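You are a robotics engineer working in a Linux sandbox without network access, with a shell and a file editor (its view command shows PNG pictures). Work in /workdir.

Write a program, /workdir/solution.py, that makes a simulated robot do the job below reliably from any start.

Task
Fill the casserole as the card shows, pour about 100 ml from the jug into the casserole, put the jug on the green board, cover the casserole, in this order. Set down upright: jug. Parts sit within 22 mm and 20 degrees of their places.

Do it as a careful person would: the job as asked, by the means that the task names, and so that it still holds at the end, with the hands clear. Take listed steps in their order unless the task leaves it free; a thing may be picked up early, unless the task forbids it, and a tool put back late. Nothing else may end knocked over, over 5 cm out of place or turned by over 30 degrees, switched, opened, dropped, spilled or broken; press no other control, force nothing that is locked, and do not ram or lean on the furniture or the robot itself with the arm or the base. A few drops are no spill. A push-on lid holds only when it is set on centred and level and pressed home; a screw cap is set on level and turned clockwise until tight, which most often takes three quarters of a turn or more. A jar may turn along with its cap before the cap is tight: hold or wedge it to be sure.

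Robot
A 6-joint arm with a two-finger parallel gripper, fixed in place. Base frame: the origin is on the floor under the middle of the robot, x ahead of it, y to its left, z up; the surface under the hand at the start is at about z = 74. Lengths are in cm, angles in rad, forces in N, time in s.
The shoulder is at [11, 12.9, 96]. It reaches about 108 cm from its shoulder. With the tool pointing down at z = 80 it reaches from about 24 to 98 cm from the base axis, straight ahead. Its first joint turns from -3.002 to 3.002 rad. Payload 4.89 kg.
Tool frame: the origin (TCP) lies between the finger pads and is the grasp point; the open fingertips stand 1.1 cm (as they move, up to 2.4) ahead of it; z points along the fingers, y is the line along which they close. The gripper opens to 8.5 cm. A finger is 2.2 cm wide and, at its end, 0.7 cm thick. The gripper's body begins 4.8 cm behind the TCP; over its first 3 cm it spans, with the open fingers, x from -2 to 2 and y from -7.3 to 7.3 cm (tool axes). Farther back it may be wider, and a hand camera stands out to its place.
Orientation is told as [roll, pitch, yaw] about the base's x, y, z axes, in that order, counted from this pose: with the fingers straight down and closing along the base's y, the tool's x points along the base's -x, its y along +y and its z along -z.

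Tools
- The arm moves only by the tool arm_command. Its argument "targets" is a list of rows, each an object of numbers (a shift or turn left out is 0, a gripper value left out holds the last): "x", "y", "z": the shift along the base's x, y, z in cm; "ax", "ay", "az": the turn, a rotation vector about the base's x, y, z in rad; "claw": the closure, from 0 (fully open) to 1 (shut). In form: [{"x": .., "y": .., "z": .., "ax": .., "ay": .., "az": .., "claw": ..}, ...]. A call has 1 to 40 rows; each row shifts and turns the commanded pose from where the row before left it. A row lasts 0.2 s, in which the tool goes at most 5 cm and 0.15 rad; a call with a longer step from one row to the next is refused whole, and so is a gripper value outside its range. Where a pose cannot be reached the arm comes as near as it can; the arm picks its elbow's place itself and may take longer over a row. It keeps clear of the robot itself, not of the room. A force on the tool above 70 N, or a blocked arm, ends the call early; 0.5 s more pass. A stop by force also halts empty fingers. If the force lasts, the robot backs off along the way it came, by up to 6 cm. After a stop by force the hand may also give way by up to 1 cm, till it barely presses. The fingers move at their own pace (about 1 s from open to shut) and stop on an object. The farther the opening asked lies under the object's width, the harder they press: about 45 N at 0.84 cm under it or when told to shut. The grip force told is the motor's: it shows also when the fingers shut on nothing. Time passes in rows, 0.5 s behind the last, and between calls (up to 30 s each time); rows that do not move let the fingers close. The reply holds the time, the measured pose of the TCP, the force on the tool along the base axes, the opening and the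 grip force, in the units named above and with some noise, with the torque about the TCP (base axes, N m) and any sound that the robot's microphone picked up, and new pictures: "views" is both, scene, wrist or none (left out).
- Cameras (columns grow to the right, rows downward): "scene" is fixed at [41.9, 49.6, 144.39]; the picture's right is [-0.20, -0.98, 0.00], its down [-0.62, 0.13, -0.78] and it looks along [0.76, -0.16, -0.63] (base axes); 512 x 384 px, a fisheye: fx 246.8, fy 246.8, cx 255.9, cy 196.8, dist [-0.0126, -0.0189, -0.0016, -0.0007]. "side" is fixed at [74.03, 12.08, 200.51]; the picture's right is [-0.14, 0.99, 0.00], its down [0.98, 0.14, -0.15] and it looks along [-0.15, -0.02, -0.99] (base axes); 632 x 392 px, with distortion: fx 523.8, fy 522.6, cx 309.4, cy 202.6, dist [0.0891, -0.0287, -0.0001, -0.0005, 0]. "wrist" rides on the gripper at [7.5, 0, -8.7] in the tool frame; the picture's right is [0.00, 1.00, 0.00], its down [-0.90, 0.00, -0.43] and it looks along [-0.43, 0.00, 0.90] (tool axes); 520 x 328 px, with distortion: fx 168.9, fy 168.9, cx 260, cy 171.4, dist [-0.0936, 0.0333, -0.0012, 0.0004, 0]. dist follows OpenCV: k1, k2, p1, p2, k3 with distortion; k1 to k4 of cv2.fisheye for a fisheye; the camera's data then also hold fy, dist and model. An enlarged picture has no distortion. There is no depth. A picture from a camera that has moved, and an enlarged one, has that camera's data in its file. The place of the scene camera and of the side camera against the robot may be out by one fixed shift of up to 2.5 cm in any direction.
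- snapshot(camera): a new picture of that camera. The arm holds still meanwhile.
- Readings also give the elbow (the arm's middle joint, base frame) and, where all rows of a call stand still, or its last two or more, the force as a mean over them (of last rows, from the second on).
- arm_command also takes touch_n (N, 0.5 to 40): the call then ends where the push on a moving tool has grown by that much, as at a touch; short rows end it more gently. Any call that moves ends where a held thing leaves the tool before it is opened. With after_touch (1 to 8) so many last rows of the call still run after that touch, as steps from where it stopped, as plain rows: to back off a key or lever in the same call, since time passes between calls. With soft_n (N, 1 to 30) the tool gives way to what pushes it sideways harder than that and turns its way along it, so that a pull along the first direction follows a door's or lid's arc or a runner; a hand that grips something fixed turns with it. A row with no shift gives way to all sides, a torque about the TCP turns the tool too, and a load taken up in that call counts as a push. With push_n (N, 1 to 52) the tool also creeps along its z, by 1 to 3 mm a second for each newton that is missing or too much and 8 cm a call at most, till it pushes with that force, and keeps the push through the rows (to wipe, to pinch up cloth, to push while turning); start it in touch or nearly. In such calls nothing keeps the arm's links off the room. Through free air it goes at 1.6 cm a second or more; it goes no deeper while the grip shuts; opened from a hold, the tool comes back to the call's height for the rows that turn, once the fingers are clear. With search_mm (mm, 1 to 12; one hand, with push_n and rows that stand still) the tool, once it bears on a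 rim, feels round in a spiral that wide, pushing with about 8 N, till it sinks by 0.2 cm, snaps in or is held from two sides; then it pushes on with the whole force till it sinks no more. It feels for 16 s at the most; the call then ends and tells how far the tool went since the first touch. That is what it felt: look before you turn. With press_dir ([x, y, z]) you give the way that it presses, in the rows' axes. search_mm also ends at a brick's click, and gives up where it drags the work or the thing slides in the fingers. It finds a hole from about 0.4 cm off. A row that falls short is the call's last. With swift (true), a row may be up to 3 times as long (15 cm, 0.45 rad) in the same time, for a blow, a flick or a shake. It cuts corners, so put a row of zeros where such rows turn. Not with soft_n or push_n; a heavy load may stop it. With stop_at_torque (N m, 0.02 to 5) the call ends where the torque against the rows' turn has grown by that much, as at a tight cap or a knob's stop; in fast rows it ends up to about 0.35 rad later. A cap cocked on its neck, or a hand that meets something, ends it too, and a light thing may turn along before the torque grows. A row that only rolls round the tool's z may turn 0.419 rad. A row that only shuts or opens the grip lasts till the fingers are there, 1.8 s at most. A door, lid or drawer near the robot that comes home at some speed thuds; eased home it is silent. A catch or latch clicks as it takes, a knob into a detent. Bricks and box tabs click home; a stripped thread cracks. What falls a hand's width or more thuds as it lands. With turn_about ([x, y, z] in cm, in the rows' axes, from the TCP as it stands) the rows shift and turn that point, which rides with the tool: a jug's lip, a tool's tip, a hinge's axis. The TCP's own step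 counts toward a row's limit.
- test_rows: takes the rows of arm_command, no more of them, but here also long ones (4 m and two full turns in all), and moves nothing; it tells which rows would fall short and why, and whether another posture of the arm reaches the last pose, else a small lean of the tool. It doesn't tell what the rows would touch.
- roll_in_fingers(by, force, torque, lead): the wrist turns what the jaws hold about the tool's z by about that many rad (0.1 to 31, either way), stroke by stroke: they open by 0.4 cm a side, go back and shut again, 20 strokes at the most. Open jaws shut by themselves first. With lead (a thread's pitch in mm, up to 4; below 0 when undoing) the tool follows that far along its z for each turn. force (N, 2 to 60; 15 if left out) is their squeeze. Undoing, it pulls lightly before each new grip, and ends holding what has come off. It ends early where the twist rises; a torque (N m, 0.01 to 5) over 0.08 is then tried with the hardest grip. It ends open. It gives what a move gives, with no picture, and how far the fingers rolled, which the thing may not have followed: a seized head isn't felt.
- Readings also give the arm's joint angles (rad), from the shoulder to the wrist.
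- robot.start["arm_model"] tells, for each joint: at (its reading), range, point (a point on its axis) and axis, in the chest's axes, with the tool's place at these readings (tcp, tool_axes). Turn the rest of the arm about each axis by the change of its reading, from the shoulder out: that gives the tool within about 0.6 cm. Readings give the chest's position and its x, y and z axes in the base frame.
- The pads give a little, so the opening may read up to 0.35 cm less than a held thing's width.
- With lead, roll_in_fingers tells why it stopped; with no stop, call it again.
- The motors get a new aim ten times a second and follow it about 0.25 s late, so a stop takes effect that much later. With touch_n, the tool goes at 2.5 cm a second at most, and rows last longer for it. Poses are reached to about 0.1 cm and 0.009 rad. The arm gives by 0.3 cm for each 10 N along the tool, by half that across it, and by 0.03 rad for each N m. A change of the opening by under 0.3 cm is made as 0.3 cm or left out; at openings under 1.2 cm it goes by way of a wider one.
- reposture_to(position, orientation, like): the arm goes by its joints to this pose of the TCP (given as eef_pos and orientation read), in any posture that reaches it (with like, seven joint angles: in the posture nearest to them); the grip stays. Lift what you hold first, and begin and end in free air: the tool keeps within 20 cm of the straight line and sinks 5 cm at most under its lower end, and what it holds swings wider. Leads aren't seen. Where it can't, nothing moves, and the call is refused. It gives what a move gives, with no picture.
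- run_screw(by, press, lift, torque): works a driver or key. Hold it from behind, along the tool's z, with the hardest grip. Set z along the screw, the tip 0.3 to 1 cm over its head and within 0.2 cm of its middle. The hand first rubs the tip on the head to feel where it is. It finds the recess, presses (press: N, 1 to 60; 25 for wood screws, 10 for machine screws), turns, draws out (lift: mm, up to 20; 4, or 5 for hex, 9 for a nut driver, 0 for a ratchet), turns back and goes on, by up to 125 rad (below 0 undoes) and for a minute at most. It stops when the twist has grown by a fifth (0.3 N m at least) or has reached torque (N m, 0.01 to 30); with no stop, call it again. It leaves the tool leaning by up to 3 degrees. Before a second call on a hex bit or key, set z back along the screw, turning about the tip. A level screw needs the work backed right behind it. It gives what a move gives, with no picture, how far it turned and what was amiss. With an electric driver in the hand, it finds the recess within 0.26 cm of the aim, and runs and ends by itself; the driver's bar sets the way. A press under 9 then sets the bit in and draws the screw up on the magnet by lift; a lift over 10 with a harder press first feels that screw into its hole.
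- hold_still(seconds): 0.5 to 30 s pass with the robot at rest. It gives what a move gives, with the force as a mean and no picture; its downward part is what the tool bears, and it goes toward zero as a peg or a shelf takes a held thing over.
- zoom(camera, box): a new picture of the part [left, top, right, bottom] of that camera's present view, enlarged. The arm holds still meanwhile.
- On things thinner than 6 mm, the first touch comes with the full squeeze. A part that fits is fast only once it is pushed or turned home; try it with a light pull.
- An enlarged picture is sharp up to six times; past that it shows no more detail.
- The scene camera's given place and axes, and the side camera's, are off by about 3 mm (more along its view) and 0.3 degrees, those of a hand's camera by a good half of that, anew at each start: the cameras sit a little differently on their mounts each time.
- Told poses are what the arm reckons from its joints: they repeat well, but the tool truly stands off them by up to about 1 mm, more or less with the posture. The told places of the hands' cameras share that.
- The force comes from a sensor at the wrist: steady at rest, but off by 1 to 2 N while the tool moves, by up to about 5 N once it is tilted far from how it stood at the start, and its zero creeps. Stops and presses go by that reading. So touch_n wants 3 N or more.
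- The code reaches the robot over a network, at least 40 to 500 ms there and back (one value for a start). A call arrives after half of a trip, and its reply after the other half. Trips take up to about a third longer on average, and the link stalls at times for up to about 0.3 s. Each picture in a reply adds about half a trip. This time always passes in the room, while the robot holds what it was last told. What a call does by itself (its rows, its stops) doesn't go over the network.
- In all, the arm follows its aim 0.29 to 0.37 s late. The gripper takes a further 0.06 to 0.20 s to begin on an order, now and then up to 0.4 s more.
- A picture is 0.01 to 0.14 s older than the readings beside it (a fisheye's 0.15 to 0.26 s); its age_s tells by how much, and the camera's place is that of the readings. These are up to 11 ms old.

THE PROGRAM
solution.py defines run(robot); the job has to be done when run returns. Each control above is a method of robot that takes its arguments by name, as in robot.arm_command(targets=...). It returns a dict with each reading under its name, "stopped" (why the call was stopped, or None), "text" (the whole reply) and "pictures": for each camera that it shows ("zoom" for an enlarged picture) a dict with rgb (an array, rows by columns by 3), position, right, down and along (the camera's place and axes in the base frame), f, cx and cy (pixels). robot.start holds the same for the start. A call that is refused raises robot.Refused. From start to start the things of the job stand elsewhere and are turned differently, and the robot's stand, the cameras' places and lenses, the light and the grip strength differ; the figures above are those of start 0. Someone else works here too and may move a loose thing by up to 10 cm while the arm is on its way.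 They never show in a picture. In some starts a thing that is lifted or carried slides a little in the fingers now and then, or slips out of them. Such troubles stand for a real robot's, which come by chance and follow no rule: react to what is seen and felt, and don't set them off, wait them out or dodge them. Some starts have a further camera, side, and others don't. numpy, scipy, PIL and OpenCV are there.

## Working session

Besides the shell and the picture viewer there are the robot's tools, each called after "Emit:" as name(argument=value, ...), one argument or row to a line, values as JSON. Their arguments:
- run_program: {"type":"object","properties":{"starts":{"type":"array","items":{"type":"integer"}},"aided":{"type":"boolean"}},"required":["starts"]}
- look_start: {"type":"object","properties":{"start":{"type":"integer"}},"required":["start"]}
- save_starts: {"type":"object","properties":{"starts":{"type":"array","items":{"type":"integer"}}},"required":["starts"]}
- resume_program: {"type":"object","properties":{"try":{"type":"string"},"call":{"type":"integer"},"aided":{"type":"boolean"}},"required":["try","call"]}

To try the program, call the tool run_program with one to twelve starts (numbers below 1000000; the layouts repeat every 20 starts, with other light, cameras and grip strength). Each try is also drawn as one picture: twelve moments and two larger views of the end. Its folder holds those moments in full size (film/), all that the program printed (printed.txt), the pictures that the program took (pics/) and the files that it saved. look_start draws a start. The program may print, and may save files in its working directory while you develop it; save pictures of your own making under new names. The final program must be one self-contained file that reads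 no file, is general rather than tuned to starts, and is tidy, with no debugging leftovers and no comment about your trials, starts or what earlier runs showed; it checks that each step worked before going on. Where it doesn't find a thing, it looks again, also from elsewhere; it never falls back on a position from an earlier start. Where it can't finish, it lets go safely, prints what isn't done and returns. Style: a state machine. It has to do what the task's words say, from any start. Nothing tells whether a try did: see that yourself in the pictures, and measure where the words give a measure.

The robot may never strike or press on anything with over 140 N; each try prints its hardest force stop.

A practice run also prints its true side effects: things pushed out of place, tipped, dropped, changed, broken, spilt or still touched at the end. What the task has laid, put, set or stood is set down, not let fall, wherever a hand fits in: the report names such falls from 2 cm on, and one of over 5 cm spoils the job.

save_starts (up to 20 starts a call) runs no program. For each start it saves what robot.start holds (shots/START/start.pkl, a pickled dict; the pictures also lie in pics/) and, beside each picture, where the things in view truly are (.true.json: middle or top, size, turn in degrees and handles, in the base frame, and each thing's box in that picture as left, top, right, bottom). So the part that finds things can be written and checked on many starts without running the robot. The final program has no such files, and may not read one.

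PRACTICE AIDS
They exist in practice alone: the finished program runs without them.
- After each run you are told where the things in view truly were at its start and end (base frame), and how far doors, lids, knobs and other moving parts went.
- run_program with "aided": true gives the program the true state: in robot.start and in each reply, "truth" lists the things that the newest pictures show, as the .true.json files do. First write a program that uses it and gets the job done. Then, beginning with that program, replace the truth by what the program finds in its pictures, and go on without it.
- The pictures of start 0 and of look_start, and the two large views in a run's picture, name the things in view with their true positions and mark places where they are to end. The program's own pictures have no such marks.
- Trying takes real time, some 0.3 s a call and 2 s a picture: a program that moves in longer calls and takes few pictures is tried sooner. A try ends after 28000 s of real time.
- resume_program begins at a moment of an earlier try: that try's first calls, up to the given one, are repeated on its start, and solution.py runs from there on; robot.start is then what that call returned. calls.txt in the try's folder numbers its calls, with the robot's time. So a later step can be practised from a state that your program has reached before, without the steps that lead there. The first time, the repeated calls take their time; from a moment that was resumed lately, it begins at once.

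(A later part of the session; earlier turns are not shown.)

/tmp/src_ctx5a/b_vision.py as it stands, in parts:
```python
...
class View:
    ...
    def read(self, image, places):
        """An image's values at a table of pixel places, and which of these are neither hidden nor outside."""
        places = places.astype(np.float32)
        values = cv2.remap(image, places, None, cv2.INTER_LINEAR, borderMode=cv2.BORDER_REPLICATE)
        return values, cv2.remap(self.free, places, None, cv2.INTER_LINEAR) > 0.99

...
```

View /workdir/v/a.png

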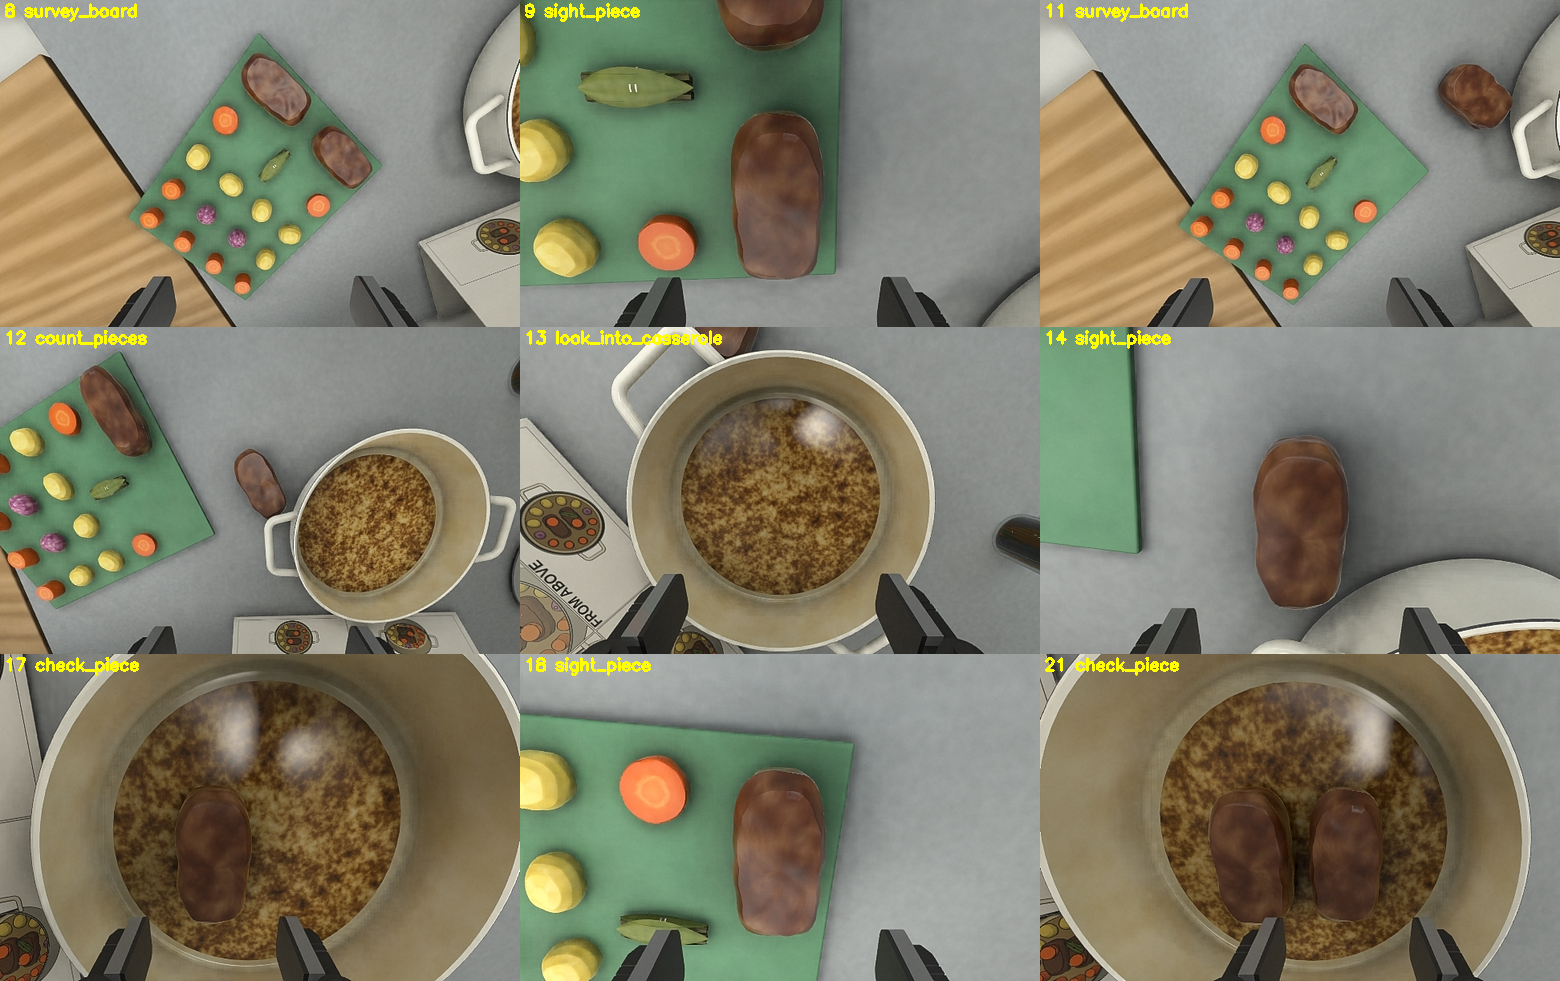

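```bash
cd /workdir && ./mk.sh final && awk 'length>125{print FNR": "length}' solution.py; python -m pyflakes solution.py 2>&1 | head; python - <<'EOF'
import ast,re,collections
src=open('solution.py').read(); t=ast.parse(src)
names=set()
for n in ast.walk(t):
    if isinstance(n,(ast.FunctionDef,ast.ClassDef)): names.add(n.name)
for n in t.body:
    if isinstance(n,ast.Assign):
        for x in ast.walk(n.targets[0]):
            if isinstance(x,ast.Name): names.add(x.id)
    if isinstance(n,(ast.Import,ast.ImportFrom)):
        for a in n.names: names.add((a.asname or a.name))
for n in ast.walk(t):
    if isinstance(n,ast.Attribute) and isinstance(n.ctx,ast.Store): names.add(n.attr)
print([n for n in names if len(re.findall(r'\b'+n+r'\b',src))<2])
print(re.findall(r'.*(?:open\(|truth|trial|start \d|debug|TODO).*',src))
EOF
cat src/b_vision.py | head -280
```

```text
1946 solution.py
python3.13: No module named pyflakes
['run']
[]

# ---------------------------------------------------------------- pictures

def pixels(camera, points):
    """Where points of the room appear in a camera's picture; far outside it if they are not ahead of it."""
    offset = np.asarray(points, float) - camera['position']
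    depth = offset @ camera['along']
    ahead = np.maximum(depth, 1e-3)
    x, y = offset @ camera['right'] / ahead, offset @ camera['down'] / ahead
    if camera.get('dist') is not None:
        k1, k2, p1, p2, k3 = camera['dist']
        square = x * x + y * y
        bounded = np.minimum(square, 4.5)
        gain = 1 + k1 * bounded + k2 * bounded ** 2 + k3 * bounded ** 3
        x, y = (x * gain + 2 * p1 * x * y + p2 * (square + 2 * x * x),
                y * gain + 2 * p2 * x * y + p1 * (square + 2 * y * y))
    found = np.stack([camera['cx'] + camera['f'] * x, camera['cy'] + camera.get('fy', camera['f']) * y], -1)
    return np.where(depth[..., None] > 1e-3, np.clip(found, -1e4, 1e4), -1e4)


def neutral_grey(rgb):
    """The commonest nearly neutral colour of a picture."""
    colours = cv2.GaussianBlur(rgb, (0, 0), 2)[::3, ::3].reshape(-1, 3) + 4.0
    colours = colours[colours.min(1) > 0.5 * np.median(colours)]
    tint = np.log(colours[:, [0, 2]] / colours[:, [1]])
    centre = np.zeros(2)
    for reach in (0.3, 0.2, 0.12, 0.08):
        near = np.linalg.norm(tint - centre, axis=1) < reach
        if near.any():
            centre, grey = np.median(tint[near], 0), np.median(colours[near], 0)
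        elif reach == 0.3:
            return np.median(colours, 0)
    return grey


def table_grey(view, pot, otherwise):
    """The colour of the bare table on the robot's side of the casserole."""
    plan = Plan(view, pot.xy, pot.z, 26, 0.5)
    bare = plan.seen & (plan.apart(pot.xy) > 19) & (plan.apart((0, 0)) < np.hypot(*pot.xy) + 5)
    bare &= np.hypot(plan.colour[..., 0], plan.colour[..., 1]) < 0.15
    return np.median(plan.draw(view.camera['rgb'])[bare], 0) + 4.0 if bare.sum() > 100 else otherwise


class View:
    """A picture of the hand's camera, as red/green, blue/green and brightness against the table's grey (logs)."""

    def __init__(self, picture, grey, position, axes, width):
        self.camera, self.likenesses = picture, {}
        self.eye = np.asarray(picture['position'], float)
        logs = np.log((cv2.GaussianBlur(picture['rgb'].astype(np.float32), (0, 0), 0.9) + 4) / np.float32(grey))
        self.colour = np.dstack([logs[..., 0] - logs[..., 1], logs[..., 2] - logs[..., 1], logs.mean(2)])
        self.free = np.ones(logs.shape[:2], np.float32)
        corners = np.array(list(itertools.product((-1.05, 1.05), repeat=3)))
        finger = np.vstack([ball[:3] + ball[3] * corners for ball in finger_balls(width) if ball[2] > -6.5])
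        pad = finger[finger[:, 2] > fingertip(width) - 4]
        links = np.vstack([finger[finger[:, 2] < fingertip(width) - 3], [[2, 1, -6.3], [2, 7, -6.3]]])
        for part in (pad, pad * [1, -1, 1], links, links * [1, -1, 1], circle((0, 0), -6.3, 3.3)):
            outline = pixels(picture, part @ axes.T + position)
            cv2.fillConvexPoly(self.free, cv2.convexHull(np.round(outline).astype(np.int32)), 0)

    def read(self, image, places):
        """An image's values at a table of pixel places, and which of these are neither hidden nor outside."""
        places = places.astype(np.float32)
        values = cv2.remap(image, places, None, cv2.INTER_LINEAR, borderMode=cv2.BORDER_REPLICATE)
        return values, cv2.remap(self.free, places, None, cv2.INTER_LINEAR) > 0.99

    def probe(self, image, points):
        """An image's values where a table of points of the room appears."""
        return self.read(image, pixels(self.camera, points))

    def likeness(self, colour):
        """How much each pixel has a colour."""
        if colour not in self.likenesses:
            red, blue, shade = cv2.split(cv2.GaussianBlur(self.colour, (0, 0), 0.8))
            off, chroma = wrap(np.degrees(np.arctan2(blue, red)) - colour.hue, 360), np.hypot(red, blue)
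            vivid = chroma * np.exp(shade)
            margins = [chroma / colour.chroma * 3 - 2, (vivid - colour.vivid[0]) / 0.08, (colour.vivid[1] - vivid) / 0.08]
            self.likenesses[colour] = np.float32(np.exp(-(off / colour.spread) ** 4) * np.clip(np.min(margins, 0), 0, 1))
        return self.likenesses[colour]


class Plan:
    """A view redrawn as a map of a level plane."""

    def __init__(self, view, xy, z, half, step):
        self.view, self.step = view, step
        span = np.arange(-half, half + step / 2, step)
        x, y = np.meshgrid(xy[0] + span, xy[1] + span)
        self.points = np.dstack([x, y, np.full_like(x, z)])
        self.places = pixels(view.camera, self.points)
        self.colour, self.seen = view.read(view.colour, self.places)

    def draw(self, image):
        return self.view.read(image, self.places)[0]

    def mean(self, image, kernel, least=0.6):
        """The mean of a map under a kernel at every place; NaN where too little of the kernel is seen."""
        kernel = np.float32(kernel) / np.sum(kernel)
        seen = self.seen.astype(np.float32)
        share = cv2.filter2D(seen, -1, kernel, borderType=cv2.BORDER_CONSTANT)
        total = cv2.filter2D(np.float32(image) * seen, -1, kernel, borderType=cv2.BORDER_CONSTANT)
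        return np.where(share > least, total / np.maximum(share, 1e-3), np.nan)

    def band(self, image, inner, outer, least=0.6):
        count = int(outer / self.step) + 1
        radius = np.hypot(*np.mgrid[-count:count + 1, -count:count + 1]) * self.step
        return self.mean(image, (radius >= inner) & (radius <= outer), least)

    def apart(self, xy):
        return np.hypot(self.points[..., 0] - xy[0], self.points[..., 1] - xy[1])

    def peaks(self, score, least, gap, most):
        """The best places of a score as (xy, score, cell), best first."""
        score, found = np.nan_to_num(score, nan=-9.0), []
        while len(found) < most and score.max() > least:
            cell = np.unravel_index(score.argmax(), score.shape)
            found.append((self.points[cell][:2], float(score[cell]), cell))
            score = np.where(self.apart(self.points[cell]) < gap, -9.0, score)
        return found


def stations(view, points, *others):
    """Evenly spaced places on the part of the points' hull that lies in a view.

    Gives the outward normals there, the places, and the matching places of moved copies; None if too little is in view.
    """
    hull = cv2.convexHull(points.astype(np.float32), returnPoints=False).ravel()
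    after = np.roll(hull, -1)
    within = ((points > 0) & (points < view.free.shape[::-1])).all(1)
    lengths = np.linalg.norm(points[after] - points[hull], axis=1) * (within[hull] & within[after])
    if np.mean(lengths > 0) < 0.25:
        return None
    steps = np.interp((np.arange(72) + 0.5) / 72 * lengths.sum(), np.r_[0, np.cumsum(lengths)], np.arange(len(hull) + 1))
    side, part = steps.astype(int), (steps % 1)[:, None]
    normals = (points[after] - points[hull])[side, ::-1] * [1, -1] / np.maximum(lengths[side, None], 1e-9)
    return [normals] + [each[hull[side]] * (1 - part) + each[after[side]] * part for each in (points, *others)]


def fit_outline(view, shape, start, spans, inside=None, strong=0.3):
    """Fit the outlines of the convex bodies shape(parameters) to a picture's edges.

    inside is an image that is high within the outlines. Gives the parameters and the share of the outlines found.
    """
    best, spans = np.array(start, float), np.array(spans, float)
    grid = np.array(list(itertools.product(*[np.linspace(-1, 1, 9) if span else [0] for span in spans])))
    support = 0.0
    for shrink in (1, 0.4, 0.15, 0.05):
        bodies = [pixels(view.camera, body) for body in shape(best)]
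        nudged = [[pixels(view.camera, body) for body in shape(best + nudge)] for nudge in np.diag(spans * 0.01)]
        outlines = [stations(view, *copies) for copies in zip(bodies, *nudged)]
        if not all(outlines):
            return best, 0.0
        normals, places, *moved = [np.vstack(parts) for parts in zip(*outlines)]
        rates = np.stack([((each - places) * normals).sum(1) * 100 * shrink for each in moved], 1)
        reach = int(min(np.abs(rates).sum(1).max(), 150)) + 8
        lines = places[:, None] + normals[:, None] * np.arange(-reach, reach + 1)[None, :, None]
        colour, seen = view.read(view.colour, lines)
        seen = cv2.erode(seen.astype(np.uint8), np.ones((1, 5), np.uint8)) > 0
        edge = np.linalg.norm(gaussian_filter1d(colour, 1.2, axis=1, order=1), axis=2) * 5 / strong
        edge = np.tanh(edge)
        if inside is not None:
            falls = -gaussian_filter1d(view.read(inside, lines)[0], 1.5, axis=1, order=1) * 5
            edge = 0.6 * edge + 0.6 * np.clip(falls, -1, 1)
        used = seen[:, reach]
        if used.mean() < 0.3:
            return best, 0.0
        edge = np.where(seen, edge, np.median(edge[seen]))
        soft = gaussian_filter1d(edge, max(np.median(np.abs(rates).max(1)) / 8, 0.5), axis=1)[used]
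        shifts = np.clip(grid @ rates[used].T + reach, 0, 2 * reach - 1e-3)
        low, rows = shifts.astype(int), np.arange(used.sum())
        part = shifts - low
        choice = np.argmax((soft[rows, low] * (1 - part) + soft[rows, low + 1] * part).mean(1))
        best = best + grid[choice] * spans * shrink
        on = np.clip(np.round(shifts[choice]).astype(int), 1, 2 * reach - 1)
        support = np.mean(np.max([edge[used][rows, on + k] for k in (-1, 0, 1)], axis=0) > 0.4)
    return best, float(support)


def contrast(view, image, body, coloured=False):
    """How much higher an image is within a convex body's outline than round it; zero if much of it is hidden.

    Round a coloured body, ground that is much paler than the body does not count.
    """
    found = stations(view, pixels(view.camera, body))
    if not found:
        return 0.0
    outline = found[1]
    scales = np.array([0.35, 0.65, 0.82, 0.92, 1.1, 1.2])[:, None, None]
    rings = outline.mean(0) + (outline - outline.mean(0)) * scales
    values, seen = view.read(image, rings)
    if seen[:4].mean() < 0.7:
        return 0.0
    if coloured:
        chroma = np.linalg.norm(view.read(view.colour, rings)[0][..., :2], axis=2)
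        seen[4:] &= chroma[4:] > 0.75 * np.median(chroma[:4][seen[:4]])
    return float(max(values[:4][seen[:4]].mean() - (values[4:] * seen[4:]).mean(), 0))


# ---------------------------------------------------------------- finding the things

def spot_pot(view, table):
    """Likely places of the casserole: a warm disc with neutral surroundings."""
    plan = Plan(view, view.eye, table + POT_HEIGHT, 90, 0.5)
    warm = plan.draw(view.likeness(WARM))
    score = plan.band(warm, 0, POT_INNER) - plan.band(warm, POT_OUTER + 0.5, POT_OUTER + 3, 0.5)
    return [xy for xy, _, _ in plan.peaks(score, 0.55, 15, 2)]


def fit_pot(view, xy, table, reach=1.5, rise=0.0):
    """The casserole's place from its rim and its turn (either way round) from its handles."""
    def rim(p):
        return [circle(p, p[2] + POT_HEIGHT, POT_INNER), circle(p, p[2] + POT_HEIGHT, POT_OUTER)]

    found, quality = fit_outline(view, rim, [xy[0], xy[1], table], [reach, reach, rise], strong=0.25)
    yaws = np.radians(np.arange(0, 180, 0.5))
    bar = np.array([(16.7, y) for y in np.linspace(-2.8, 2.8, 8)]
                   + [(x, side * (4.15 - 0.12 * (x - 13.5))) for x in np.linspace(13.5, 15.8, 5) for side in (1, -1)])
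    outward = np.array([(1, 0)] * 8 + [(0, 1), (0, -1)] * 5)
    shade = []
    for shift in (0, 1, -1):
        spots = (bar + shift * outward) @ [1, 1j]
        spots = np.r_[spots, -spots][None] * np.exp(1j * yaws)[:, None]
        points = np.dstack([spots.real, spots.imag, np.full(spots.shape, POT_HEIGHT - 1.3)]) + found
        shade.append(view.probe(view.colour[..., 2], points))
    seen = shade[0][1] & shade[1][1] & shade[2][1]
    stands_out = np.clip(shade[0][0] - np.maximum(shade[1][0], shade[2][0]), -0.1, 0.5) * seen
    score = gaussian_filter1d(stands_out.sum(1) / np.maximum(seen.sum(1), 18), 3, mode='wrap')
    yaw = yaws[score.argmax()] if score.max() > 0.08 else None
    return Spot(found[:2], found[2], yaw, quality)


def track_pot(view, pot):
    """The casserole near where it was, from as much of its rim as shows; None if it does not."""
    shifts = sorted(itertools.product(np.arange(-12, 13, 4), repeat=2), key=np.linalg.norm)
    best = None
    for shift in shifts[:37]:
        seen = fit_pot(view, pot.xy + shift, pot.z, 2.5)
        inner, shown = view.probe(view.likeness(WARM), circle(seen.xy, pot.z + POT_HEIGHT, POT_INNER - 1.2)[None])
        quality = seen.quality * min(2 * (inner * shown).sum() / max(shown.sum(), 1), 1)
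        if quality > (best.quality if best else 0.68):
            best = pot._replace(xy=seen.xy, quality=quality)
        if best and best.quality > 0.8:
            break
    return best


def find_card(view, pot):
    """The middle of the card's lower edge and the direction in which it is read, looked for behind the casserole."""
    def rise(inner, outer):
        (within, seen), (beyond, seen_too) = view.probe(view.colour[..., 2], inner), view.probe(view.colour[..., 2], outer)
        at_rim = inner + (view.eye - inner) * ((pot.z + POT_HEIGHT - inner[..., 2:]) / (view.eye[2] - inner[..., 2:]))
        seen &= seen_too & (np.linalg.norm(at_rim[..., :2] - pot.xy, axis=-1) > POT_OUTER + 1)
        return (np.clip(within - beyond, -0.1, 0.25) * seen).sum(1) / np.maximum(seen.sum(1), 0.3 * seen.shape[1])

    centre, best = at(pot.xy, pot.z + 0.2), (0.06, None, None)
    gaps, span = np.arange(POT_OUTER, 36, 0.25)[:, None, None], np.arange(-26, 26.1, 0.5)[None, :, None]
    for yaw in pot.yaw + np.pi / 2 + np.radians(np.arange(-30, 31)):
        edge = centre + gaps * heading(yaw) + span * heading(yaw + np.pi / 2)
        score = rise(edge + 0.5 * heading(yaw), edge - 0.5 * heading(yaw))
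        if score.max() > best[0]:
            best = (score.max(), centre + gaps[score.argmax(), 0] * heading(yaw), yaw)
    if best[1] is None:
        return None
    _, middle, yaw = best
    left, corners = heading(yaw + np.pi / 2), card_corners(middle, centre[2], yaw)
    slope = np.linspace(0.02, 0.2, 12)[None, :, None] * (corners[3] - corners[0])
    shifts = np.arange(-22, 22.1, 0.25)[:, None, None]
    score = np.min([rise(corner + slope + (shifts - 0.5 * side) * left, corner + slope + (shifts + 0.5 * side) * left)
                    for corner, side in ((corners[0], 1), (corners[1], -1))], 0)
    return Spot((middle + shifts[score.argmax(), 0] * left)[:2], pot.z, yaw, min(score.max() / 0.12, 1.0))


def find_board(view, table):
    """The green board; its quality tells how much of it is in view."""
    plan = Plan(view, view.eye, table + BOARD_TOP, 90, 0.3)
    green = (plan.draw(view.likeness(GREEN)) > 0.5) & plan.seen
    green = cv2.morphologyEx(green.astype(np.uint8), cv2.MORPH_OPEN, np.ones((2, 2), np.uint8))
    green = cv2.morphologyEx(green, cv2.MORPH_CLOSE, np.ones((5, 5), np.uint8))
    best = None
    for contour in cv2.findContours(green, cv2.RETR_EXTERNAL, cv2.CHAIN_APPROX_SIMPLE)[0]:
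```

```bash
cd /workdir && sed -n 281,512p src/b_vision.py
```

```text
        centre, size, degrees = cv2.minAreaRect(contour)
        ratio = np.sort(size)[::-1] * plan.step / BOARD_SIZE
        filled = cv2.contourArea(cv2.convexHull(contour)) * plan.step ** 2 / np.prod(BOARD_SIZE)
        quality = min(filled, 1) - np.abs(ratio - 1).sum() / 2
        if quality > (0.25 if best is None else best.quality):
            yaw = np.radians(degrees + (90 if size[0] < size[1] else 0))
            best = Spot(plan.points[0, 0, :2] + np.array(centre) * plan.step, table + BOARD_TOP, yaw, quality)
    return best


def track_board(view, board):
    """The board near where it was, from as much of its edge as shows; None if it does not."""
    unit = circle((0, 0), 0, 1, 64)
    edge = np.sign(unit) * np.abs(unit) ** 0.04 * np.r_[BOARD_SIZE, 0] / 2
    edge = np.vstack([edge + (np.roll(edge, 1, 0) - edge) * part for part in np.arange(0, 1, 0.125)])
    edge *= 1 - 1e-6 * (edge ** 2).sum(1, keepdims=True)
    for spans in ([2, 2, 0.05], [10, 10, 0.2]):
        found, quality = fit_outline(view, lambda p: [edge @ turn(p[2] * UP).T + at(p, board.z)], [*board.xy, board.yaw],
                                     spans, view.likeness(GREEN))
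        if quality > 0.7:
            return Spot(found[:2], board.z, found[2], quality)
    return None


def find_clutter(view, pot, board):
    """Large things beyond the board that are coloured neither like the table nor like wood, as (xy, radius)."""
    plan = Plan(view, view.eye, pot.z + CLUTTER_HEIGHT / 4, 60, 0.5)
    odd = plan.seen & (np.linalg.norm(plan.colour[..., :2], axis=2) > 0.2) & (plan.draw(view.likeness(WARM)) < 0.1)
    odd &= (plan.apart(pot.xy) > WORKSPACE - 10) & (board_gap(board, plan.points) > 1.5)
    odd = cv2.morphologyEx(odd.astype(np.uint8), cv2.MORPH_OPEN, np.ones((11, 11), np.uint8))
    discs = map(cv2.minEnclosingCircle, cv2.findContours(odd, cv2.RETR_EXTERNAL, cv2.CHAIN_APPROX_SIMPLE)[0])
    return [(plan.points[0, 0, :2] + np.array(centre) * plan.step, radius * plan.step) for centre, radius in discs]


def fit_piece(view, kind, xy, z, yaw, reach=0.8):
    """The pose of an upright piece near a guess; its quality joins the outline's and the colour's agreement."""
    like = view.likeness(kind.colour)
    swing = 0.45 if kind.oriented else 0.0
    found = [xy[0], xy[1], yaw, 1.0]
    for spans in ([reach, reach, swing, 0], [0.2, 0.2, swing / 2, 0.04]):
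        found, support = fit_outline(view, lambda p: [piece_points(kind, p, z, p[2], p[3])], found, spans, like)
    quality = contrast(view, like, piece_points(kind, found, z, found[2]), True) * (1 + support) / 2
    piece = Piece(kind, found[:2], z, found[2], quality)
    return piece._replace(tilt=np.pi) if kind is HERB and stems_up(view, piece) else piece


def stems_up(view, herb):
    """Whether the herb bundle shows its stems, which are duller and browner than its leaf."""
    core = piece_points(HERB, herb.xy, herb.z + height(HERB) / 2, herb.yaw, 0.5)
    red, blue, shade = np.median(view.probe(view.colour, core[None])[0][0], 0)
    return red > 0 and np.hypot(red, blue) * np.exp(shade) < 0.22


def find_pieces(view, xy, half, ground, kinds=KINDS):
    """The pieces within a distance of a place, best first; ground(kind, xy) tells how high they stand."""
    found = []
    for kind in kinds:
        plan = Plan(view, xy, ground(kind, xy) + height(kind) / 2, half + 7, 0.2)
        drawn = plan.draw(view.likeness(kind.colour))
        count = int((kind.half[0] + 2) / plan.step)
        cells = np.dstack(np.mgrid[-count:count + 1, -count:count + 1][::-1]) * plan.step
        yaws = np.radians(np.arange(0, 180, 15)) if kind.half[0] > 1.5 * kind.half[1] else [0.0]
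        scores = []
        for yaw in yaws:
            local = np.abs(cells @ turn(yaw * UP)[:2, :2])
            within, gap, around = [((local / (np.array(kind.half) + grow)) ** kind.square).sum(2) < 1
                                   for grow in (-0.2, 0.5, 1.3)]
            scores.append(np.nan_to_num(plan.mean(drawn, within) - plan.mean(drawn, around & ~gap, 0.4)))
        score = np.where(plan.apart(xy) < half, np.max(scores, 0), 0)
        for place, _, cell in plan.peaks(score, 0.25, 1.2 * kind.half[0] + 0.5, 9):
            turns = np.radians([0, 45, 90, 135]) if kind is POTATO else [yaws[np.argmax([s[cell] for s in scores])]]
            found += [fit_piece(view, kind, place, ground(kind, place), yaw) for yaw in turns]
    kept = []
    for piece in sorted(found, key=lambda piece: -piece.quality):
        rivals = [other for other in kept if abs(other.z - piece.z) < 1.5]
        if piece.quality > 0.4 and all(piece_gap(other, at(piece.xy, other.z)) > 0.5 for other in rivals):
            kept.append(piece)
    return kept


def trace(view, colour, centre):
    """The outline of the patch of a colour round a point, as points of the room that are as far away as that one."""
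    ray = (centre - view.eye) / np.linalg.norm(centre - view.eye)
    across = np.cross(ray, view.camera['down'])
    spokes = circle((0, 0), 0, 1)[:, :2] @ [across, np.cross(ray, across)] / np.linalg.norm(across)
    radii = np.arange(0.4, 3.2, 0.03)
    points = centre + spokes[:, None] * radii[None, :, None]
    colours, seen = view.probe(view.colour, points)
    edge = np.tanh(12 * np.linalg.norm(gaussian_filter1d(colours, 1.2, axis=1, order=1), axis=2))
    score = (0.5 * edge + 0.09 * np.cumsum(view.probe(view.likeness(colour), points)[0] - 0.4, 1)) * seen
    total, links = np.zeros(len(radii)), []
    for spoke in np.vstack([score] * 3):
        ways = total - 5 * np.subtract.outer(radii, radii) ** 2
        total, links = ways.max(1) + spoke, [ways.argmax(1)] + links
    steps = list(itertools.accumulate(links, lambda step, link: link[step], initial=total.argmax()))
    chosen = np.arange(len(spokes)), np.array(steps[2 * len(spokes) - 1:len(spokes) - 1:-1])
    return points[chosen][seen[chosen] & np.roll(seen, -3, 1)[chosen]]


def tangent_planes(views, colour, centre):
    """The middle of a patch that shows in several views, and the planes (normal, offset) that touch it; or None."""
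    for _ in range(3):
        outlines = [trace(view, colour, centre) for view in views]
        if min(map(len, outlines)) < 24:
            return None
        rays = [outline.mean(0) - view.eye for view, outline in zip(views, outlines)]
        across = [np.eye(3) - np.outer(ray, ray) / (ray @ ray) for ray in rays]
        centre = np.linalg.solve(sum(across), sum(each @ view.eye for each, view in zip(across, views)))
    normals = np.vstack([np.cross(np.gradient(outline, axis=0), outline - view.eye)
                         for view, outline in zip(views, outlines)])
    normals /= np.linalg.norm(normals, axis=1, keepdims=True)
    return centre, normals, (normals * np.vstack(outlines)).sum(1)


def domed(view, colour, centre):
    """Whether a patch darkens towards its outline, as a dome does and a cut face does not."""
    outline = trace(view, colour, centre)
    rings = outline.mean(0) + (outline - outline.mean(0)) * np.array([0.4, 0.85])[:, None, None]
    inner, outer = np.median(view.probe(view.colour[..., 2], rings)[0], 1)
    return inner - outer > 0.08


def fit_tumbled(views, piece):
    """A piece in whatever way it lies, from three views, the second from above; None if they do not show one."""
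    planes = tangent_planes(views, piece.kind.colour, at(piece.xy, piece.z + 1.3))
    if not planes:
        return None
    centre, normals, offsets = planes

    def misses(p, body):
        points = (1 + p[6]) * body @ turn(p[3:6]).T + p[:3]
        return np.r_[(normals @ points.T).max(1) - offsets, 8 * p[6], [0.25 * (points[:, 2].min() - piece.z)] * 16]

    fits = []
    for kind, start in itertools.product(alike(piece.kind), Rotation.create_group('O').as_rotvec()):
        body = piece_points(kind, (0, 0), -max(kind.profile, key=itemgetter(1))[0], 0.0)
        fit = least_squares(misses, np.r_[centre, start, 0], loss='cauchy', f_scale=0.08, max_nfev=25, args=(body,))
        fits.append((np.sqrt(2 * fit.cost / len(offsets)), kind, fit.x[:3], turn(fit.x[3:6]), body))
    if piece.kind is POTATO:
        dome = domed(views[1], POTATO.colour, centre)
        fits = [(misfit + 0.02 * (dome != (axes[2, 2] > -0.42)), kind, waist, axes, body)
                for misfit, kind, waist, axes, body in fits]
    misfit, kind, waist, axes, body = min(fits, key=itemgetter(0))
    points = body @ axes.T + waist
    quality = np.mean([contrast(view, view.likeness(kind.colour), points, True) for view in views])
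    if quality < 0.55 or misfit > 0.12:
        return None
    top = -axes[:, 2] if kind.colour is ORANGE and axes[2, 2] < 0 else axes[:, 2]
    tilt, foot = np.arccos(np.clip(top[2], -1, 1)), points[:, 2].min()
    foot = piece.z if foot < piece.z + 0.4 else foot
    if 0.6 < tilt < 2.9:
        return Piece(kind, waist[:2], foot, bearing(top), quality, tilt)
    return Piece(kind, waist[:2], foot, bearing(axes[:, 0]), quality, np.pi * (tilt > 1))


def spot_lid(view, table):
    """Likely places of the lid: a darker disc within a lighter ring, with a dark knob."""
    plan = Plan(view, view.eye, table + LID_RING, 90, 0.3)
    shade = np.clip(plan.colour[..., 2], -0.7, 0.4)
    ring_step = plan.band(shade, LID_INNER + 0.1, LID_OUTER - 0.2) - plan.band(shade, LID_INNER - 1.3, LID_INNER - 0.2)
    tinted = plan.band(np.hypot(plan.colour[..., 0], plan.colour[..., 1]), 0, LID_OUTER)
    found = []
    for xy, _, _ in plan.peaks(np.where(tinted < 0.16, ring_step, 0), 0.07, 8, 4):
        rings = np.stack([circle(xy, table + KNOB_TOP - 0.7, radius, 16) for radius in (0.8, 6.0)])
        values, _ = view.probe(view.colour[..., 2], rings)
        if np.median(values[1]) - np.median(values[0]) > 0.2:
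            found.append(xy)
    return found


def fit_lid(view, xy, z, reach=1.5):
    """The place of the lid, whose skirt stands at height z, from its ring and its knob."""
    def lid(p):
        knob = np.vstack([circle(p, z + KNOB_UNDER, KNOB_RADIUS), circle(p, z + KNOB_TOP - 0.2, KNOB_RADIUS)])
        return [circle(p, z + LID_RING, LID_INNER), circle(p, z + LID_RING - 0.1, LID_OUTER), knob]

    found, quality = fit_outline(view, lid, xy, [reach, reach], strong=0.2)
    return Spot(found, z, 0.0, quality)


def spot_jug(view, table, taken):
    """Likely places of the jug: a small dark patch on the bare table, away from the (xy, radius) that are taken."""
    plan = Plan(view, view.eye, table + JUG_HEIGHT / 2, 70, 0.3)
    shade = np.clip(plan.colour[..., 2], -1.5, 0.1)
    around = plan.band(np.abs(plan.colour[..., 2]), 5.5, 8)
    score = -plan.band(shade, 0, JUG_BORE - 0.4) - 1.5 * around
    score[plan.band(np.hypot(plan.colour[..., 0], plan.colour[..., 1]), 0, 5) > 0.25] = np.nan
    for xy, radius in taken:
        score[plan.apart(xy) < radius] = np.nan
    return [xy for xy, _, _ in plan.peaks(score, 0.25, 8, 3)]


def fit_wine(view, xy, table, reach=1.5):
    """The place of the jug from the dark body of its wine, seen from any side."""
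    def wine(p):
        return [np.vstack([circle(p, z, JUG_BORE) for z in (table + JUG_FLOOR, p[2])])]

    dark = np.clip(-view.colour[..., 2] / 1.2, 0, 1)
    best = Spot(xy, table, None, 0.0)
    for level in (2.0, 4.5, 7.0):
        found, support = fit_outline(view, wine, [xy[0], xy[1], table + level], [reach, reach, 1.4], dark, strong=0.8)
        quality = support * min(2.5 * contrast(view, dark, wine(found)[0]), 1)
        if quality > best.quality:
            best = Spot(found[:2], table, None, quality)
    return best


def fit_jug(view, xy, table, reach=1.2):
    """The jug from above: its place from the wine and the rim, and the direction of its handle."""
    dark = np.clip(-view.colour[..., 2] / 1.2, 0, 1)
    fits = [fit_outline(view, lambda p: [circle(p, p[2], JUG_BORE)], [xy[0], xy[1], table + level], [reach, reach, 2.5],
                        dark, strong=0.8) for level in (6.5, 2.5)]
    found, quality = max(fits, key=itemgetter(1))
    yaws = np.radians(np.arange(360))

    def shade(spots, z):
        spots = np.asarray(spots)[None] * np.exp(1j * yaws)[:, None]
        points = np.dstack([spots.real, spots.imag, np.zeros(spots.shape)]) + at(found, table + z)
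        return view.probe(view.colour[..., 2], points)[0]

    bar = np.linspace(3.5, JUG_HANDLE - 0.4, 16)
    within = np.mean([shade(bar + 1j * y, 7.5) for y in (-0.35, -0.3, 0.3, 0.35)], 0)
    beside = np.minimum(*[np.mean([shade(bar + 1j * side * y, 7.5) for y in (0.65, 0.8)], 0) for side in (1, -1)])
    handle = np.clip(beside - within, -0.05, 0.3).mean(1)
    tip = np.linspace(-0.3, 0.3, 7)
    spout = np.clip(shade(1j * (JUG_SPOUT + 0.3) + tip, JUG_HEIGHT) - shade(1j * (JUG_SPOUT - 0.2) + tip, JUG_HEIGHT),
                    -0.05, 0.15).mean(1)
    score = gaussian_filter1d(handle + 0.5 * spout, 1.5, mode='wrap')
    clear = score.max() - np.max(np.roll(score, -score.argmax())[25:-25]) > 0.025
    return Spot(found[:2], table, yaws[score.argmax()], quality if clear else 0.0)
```

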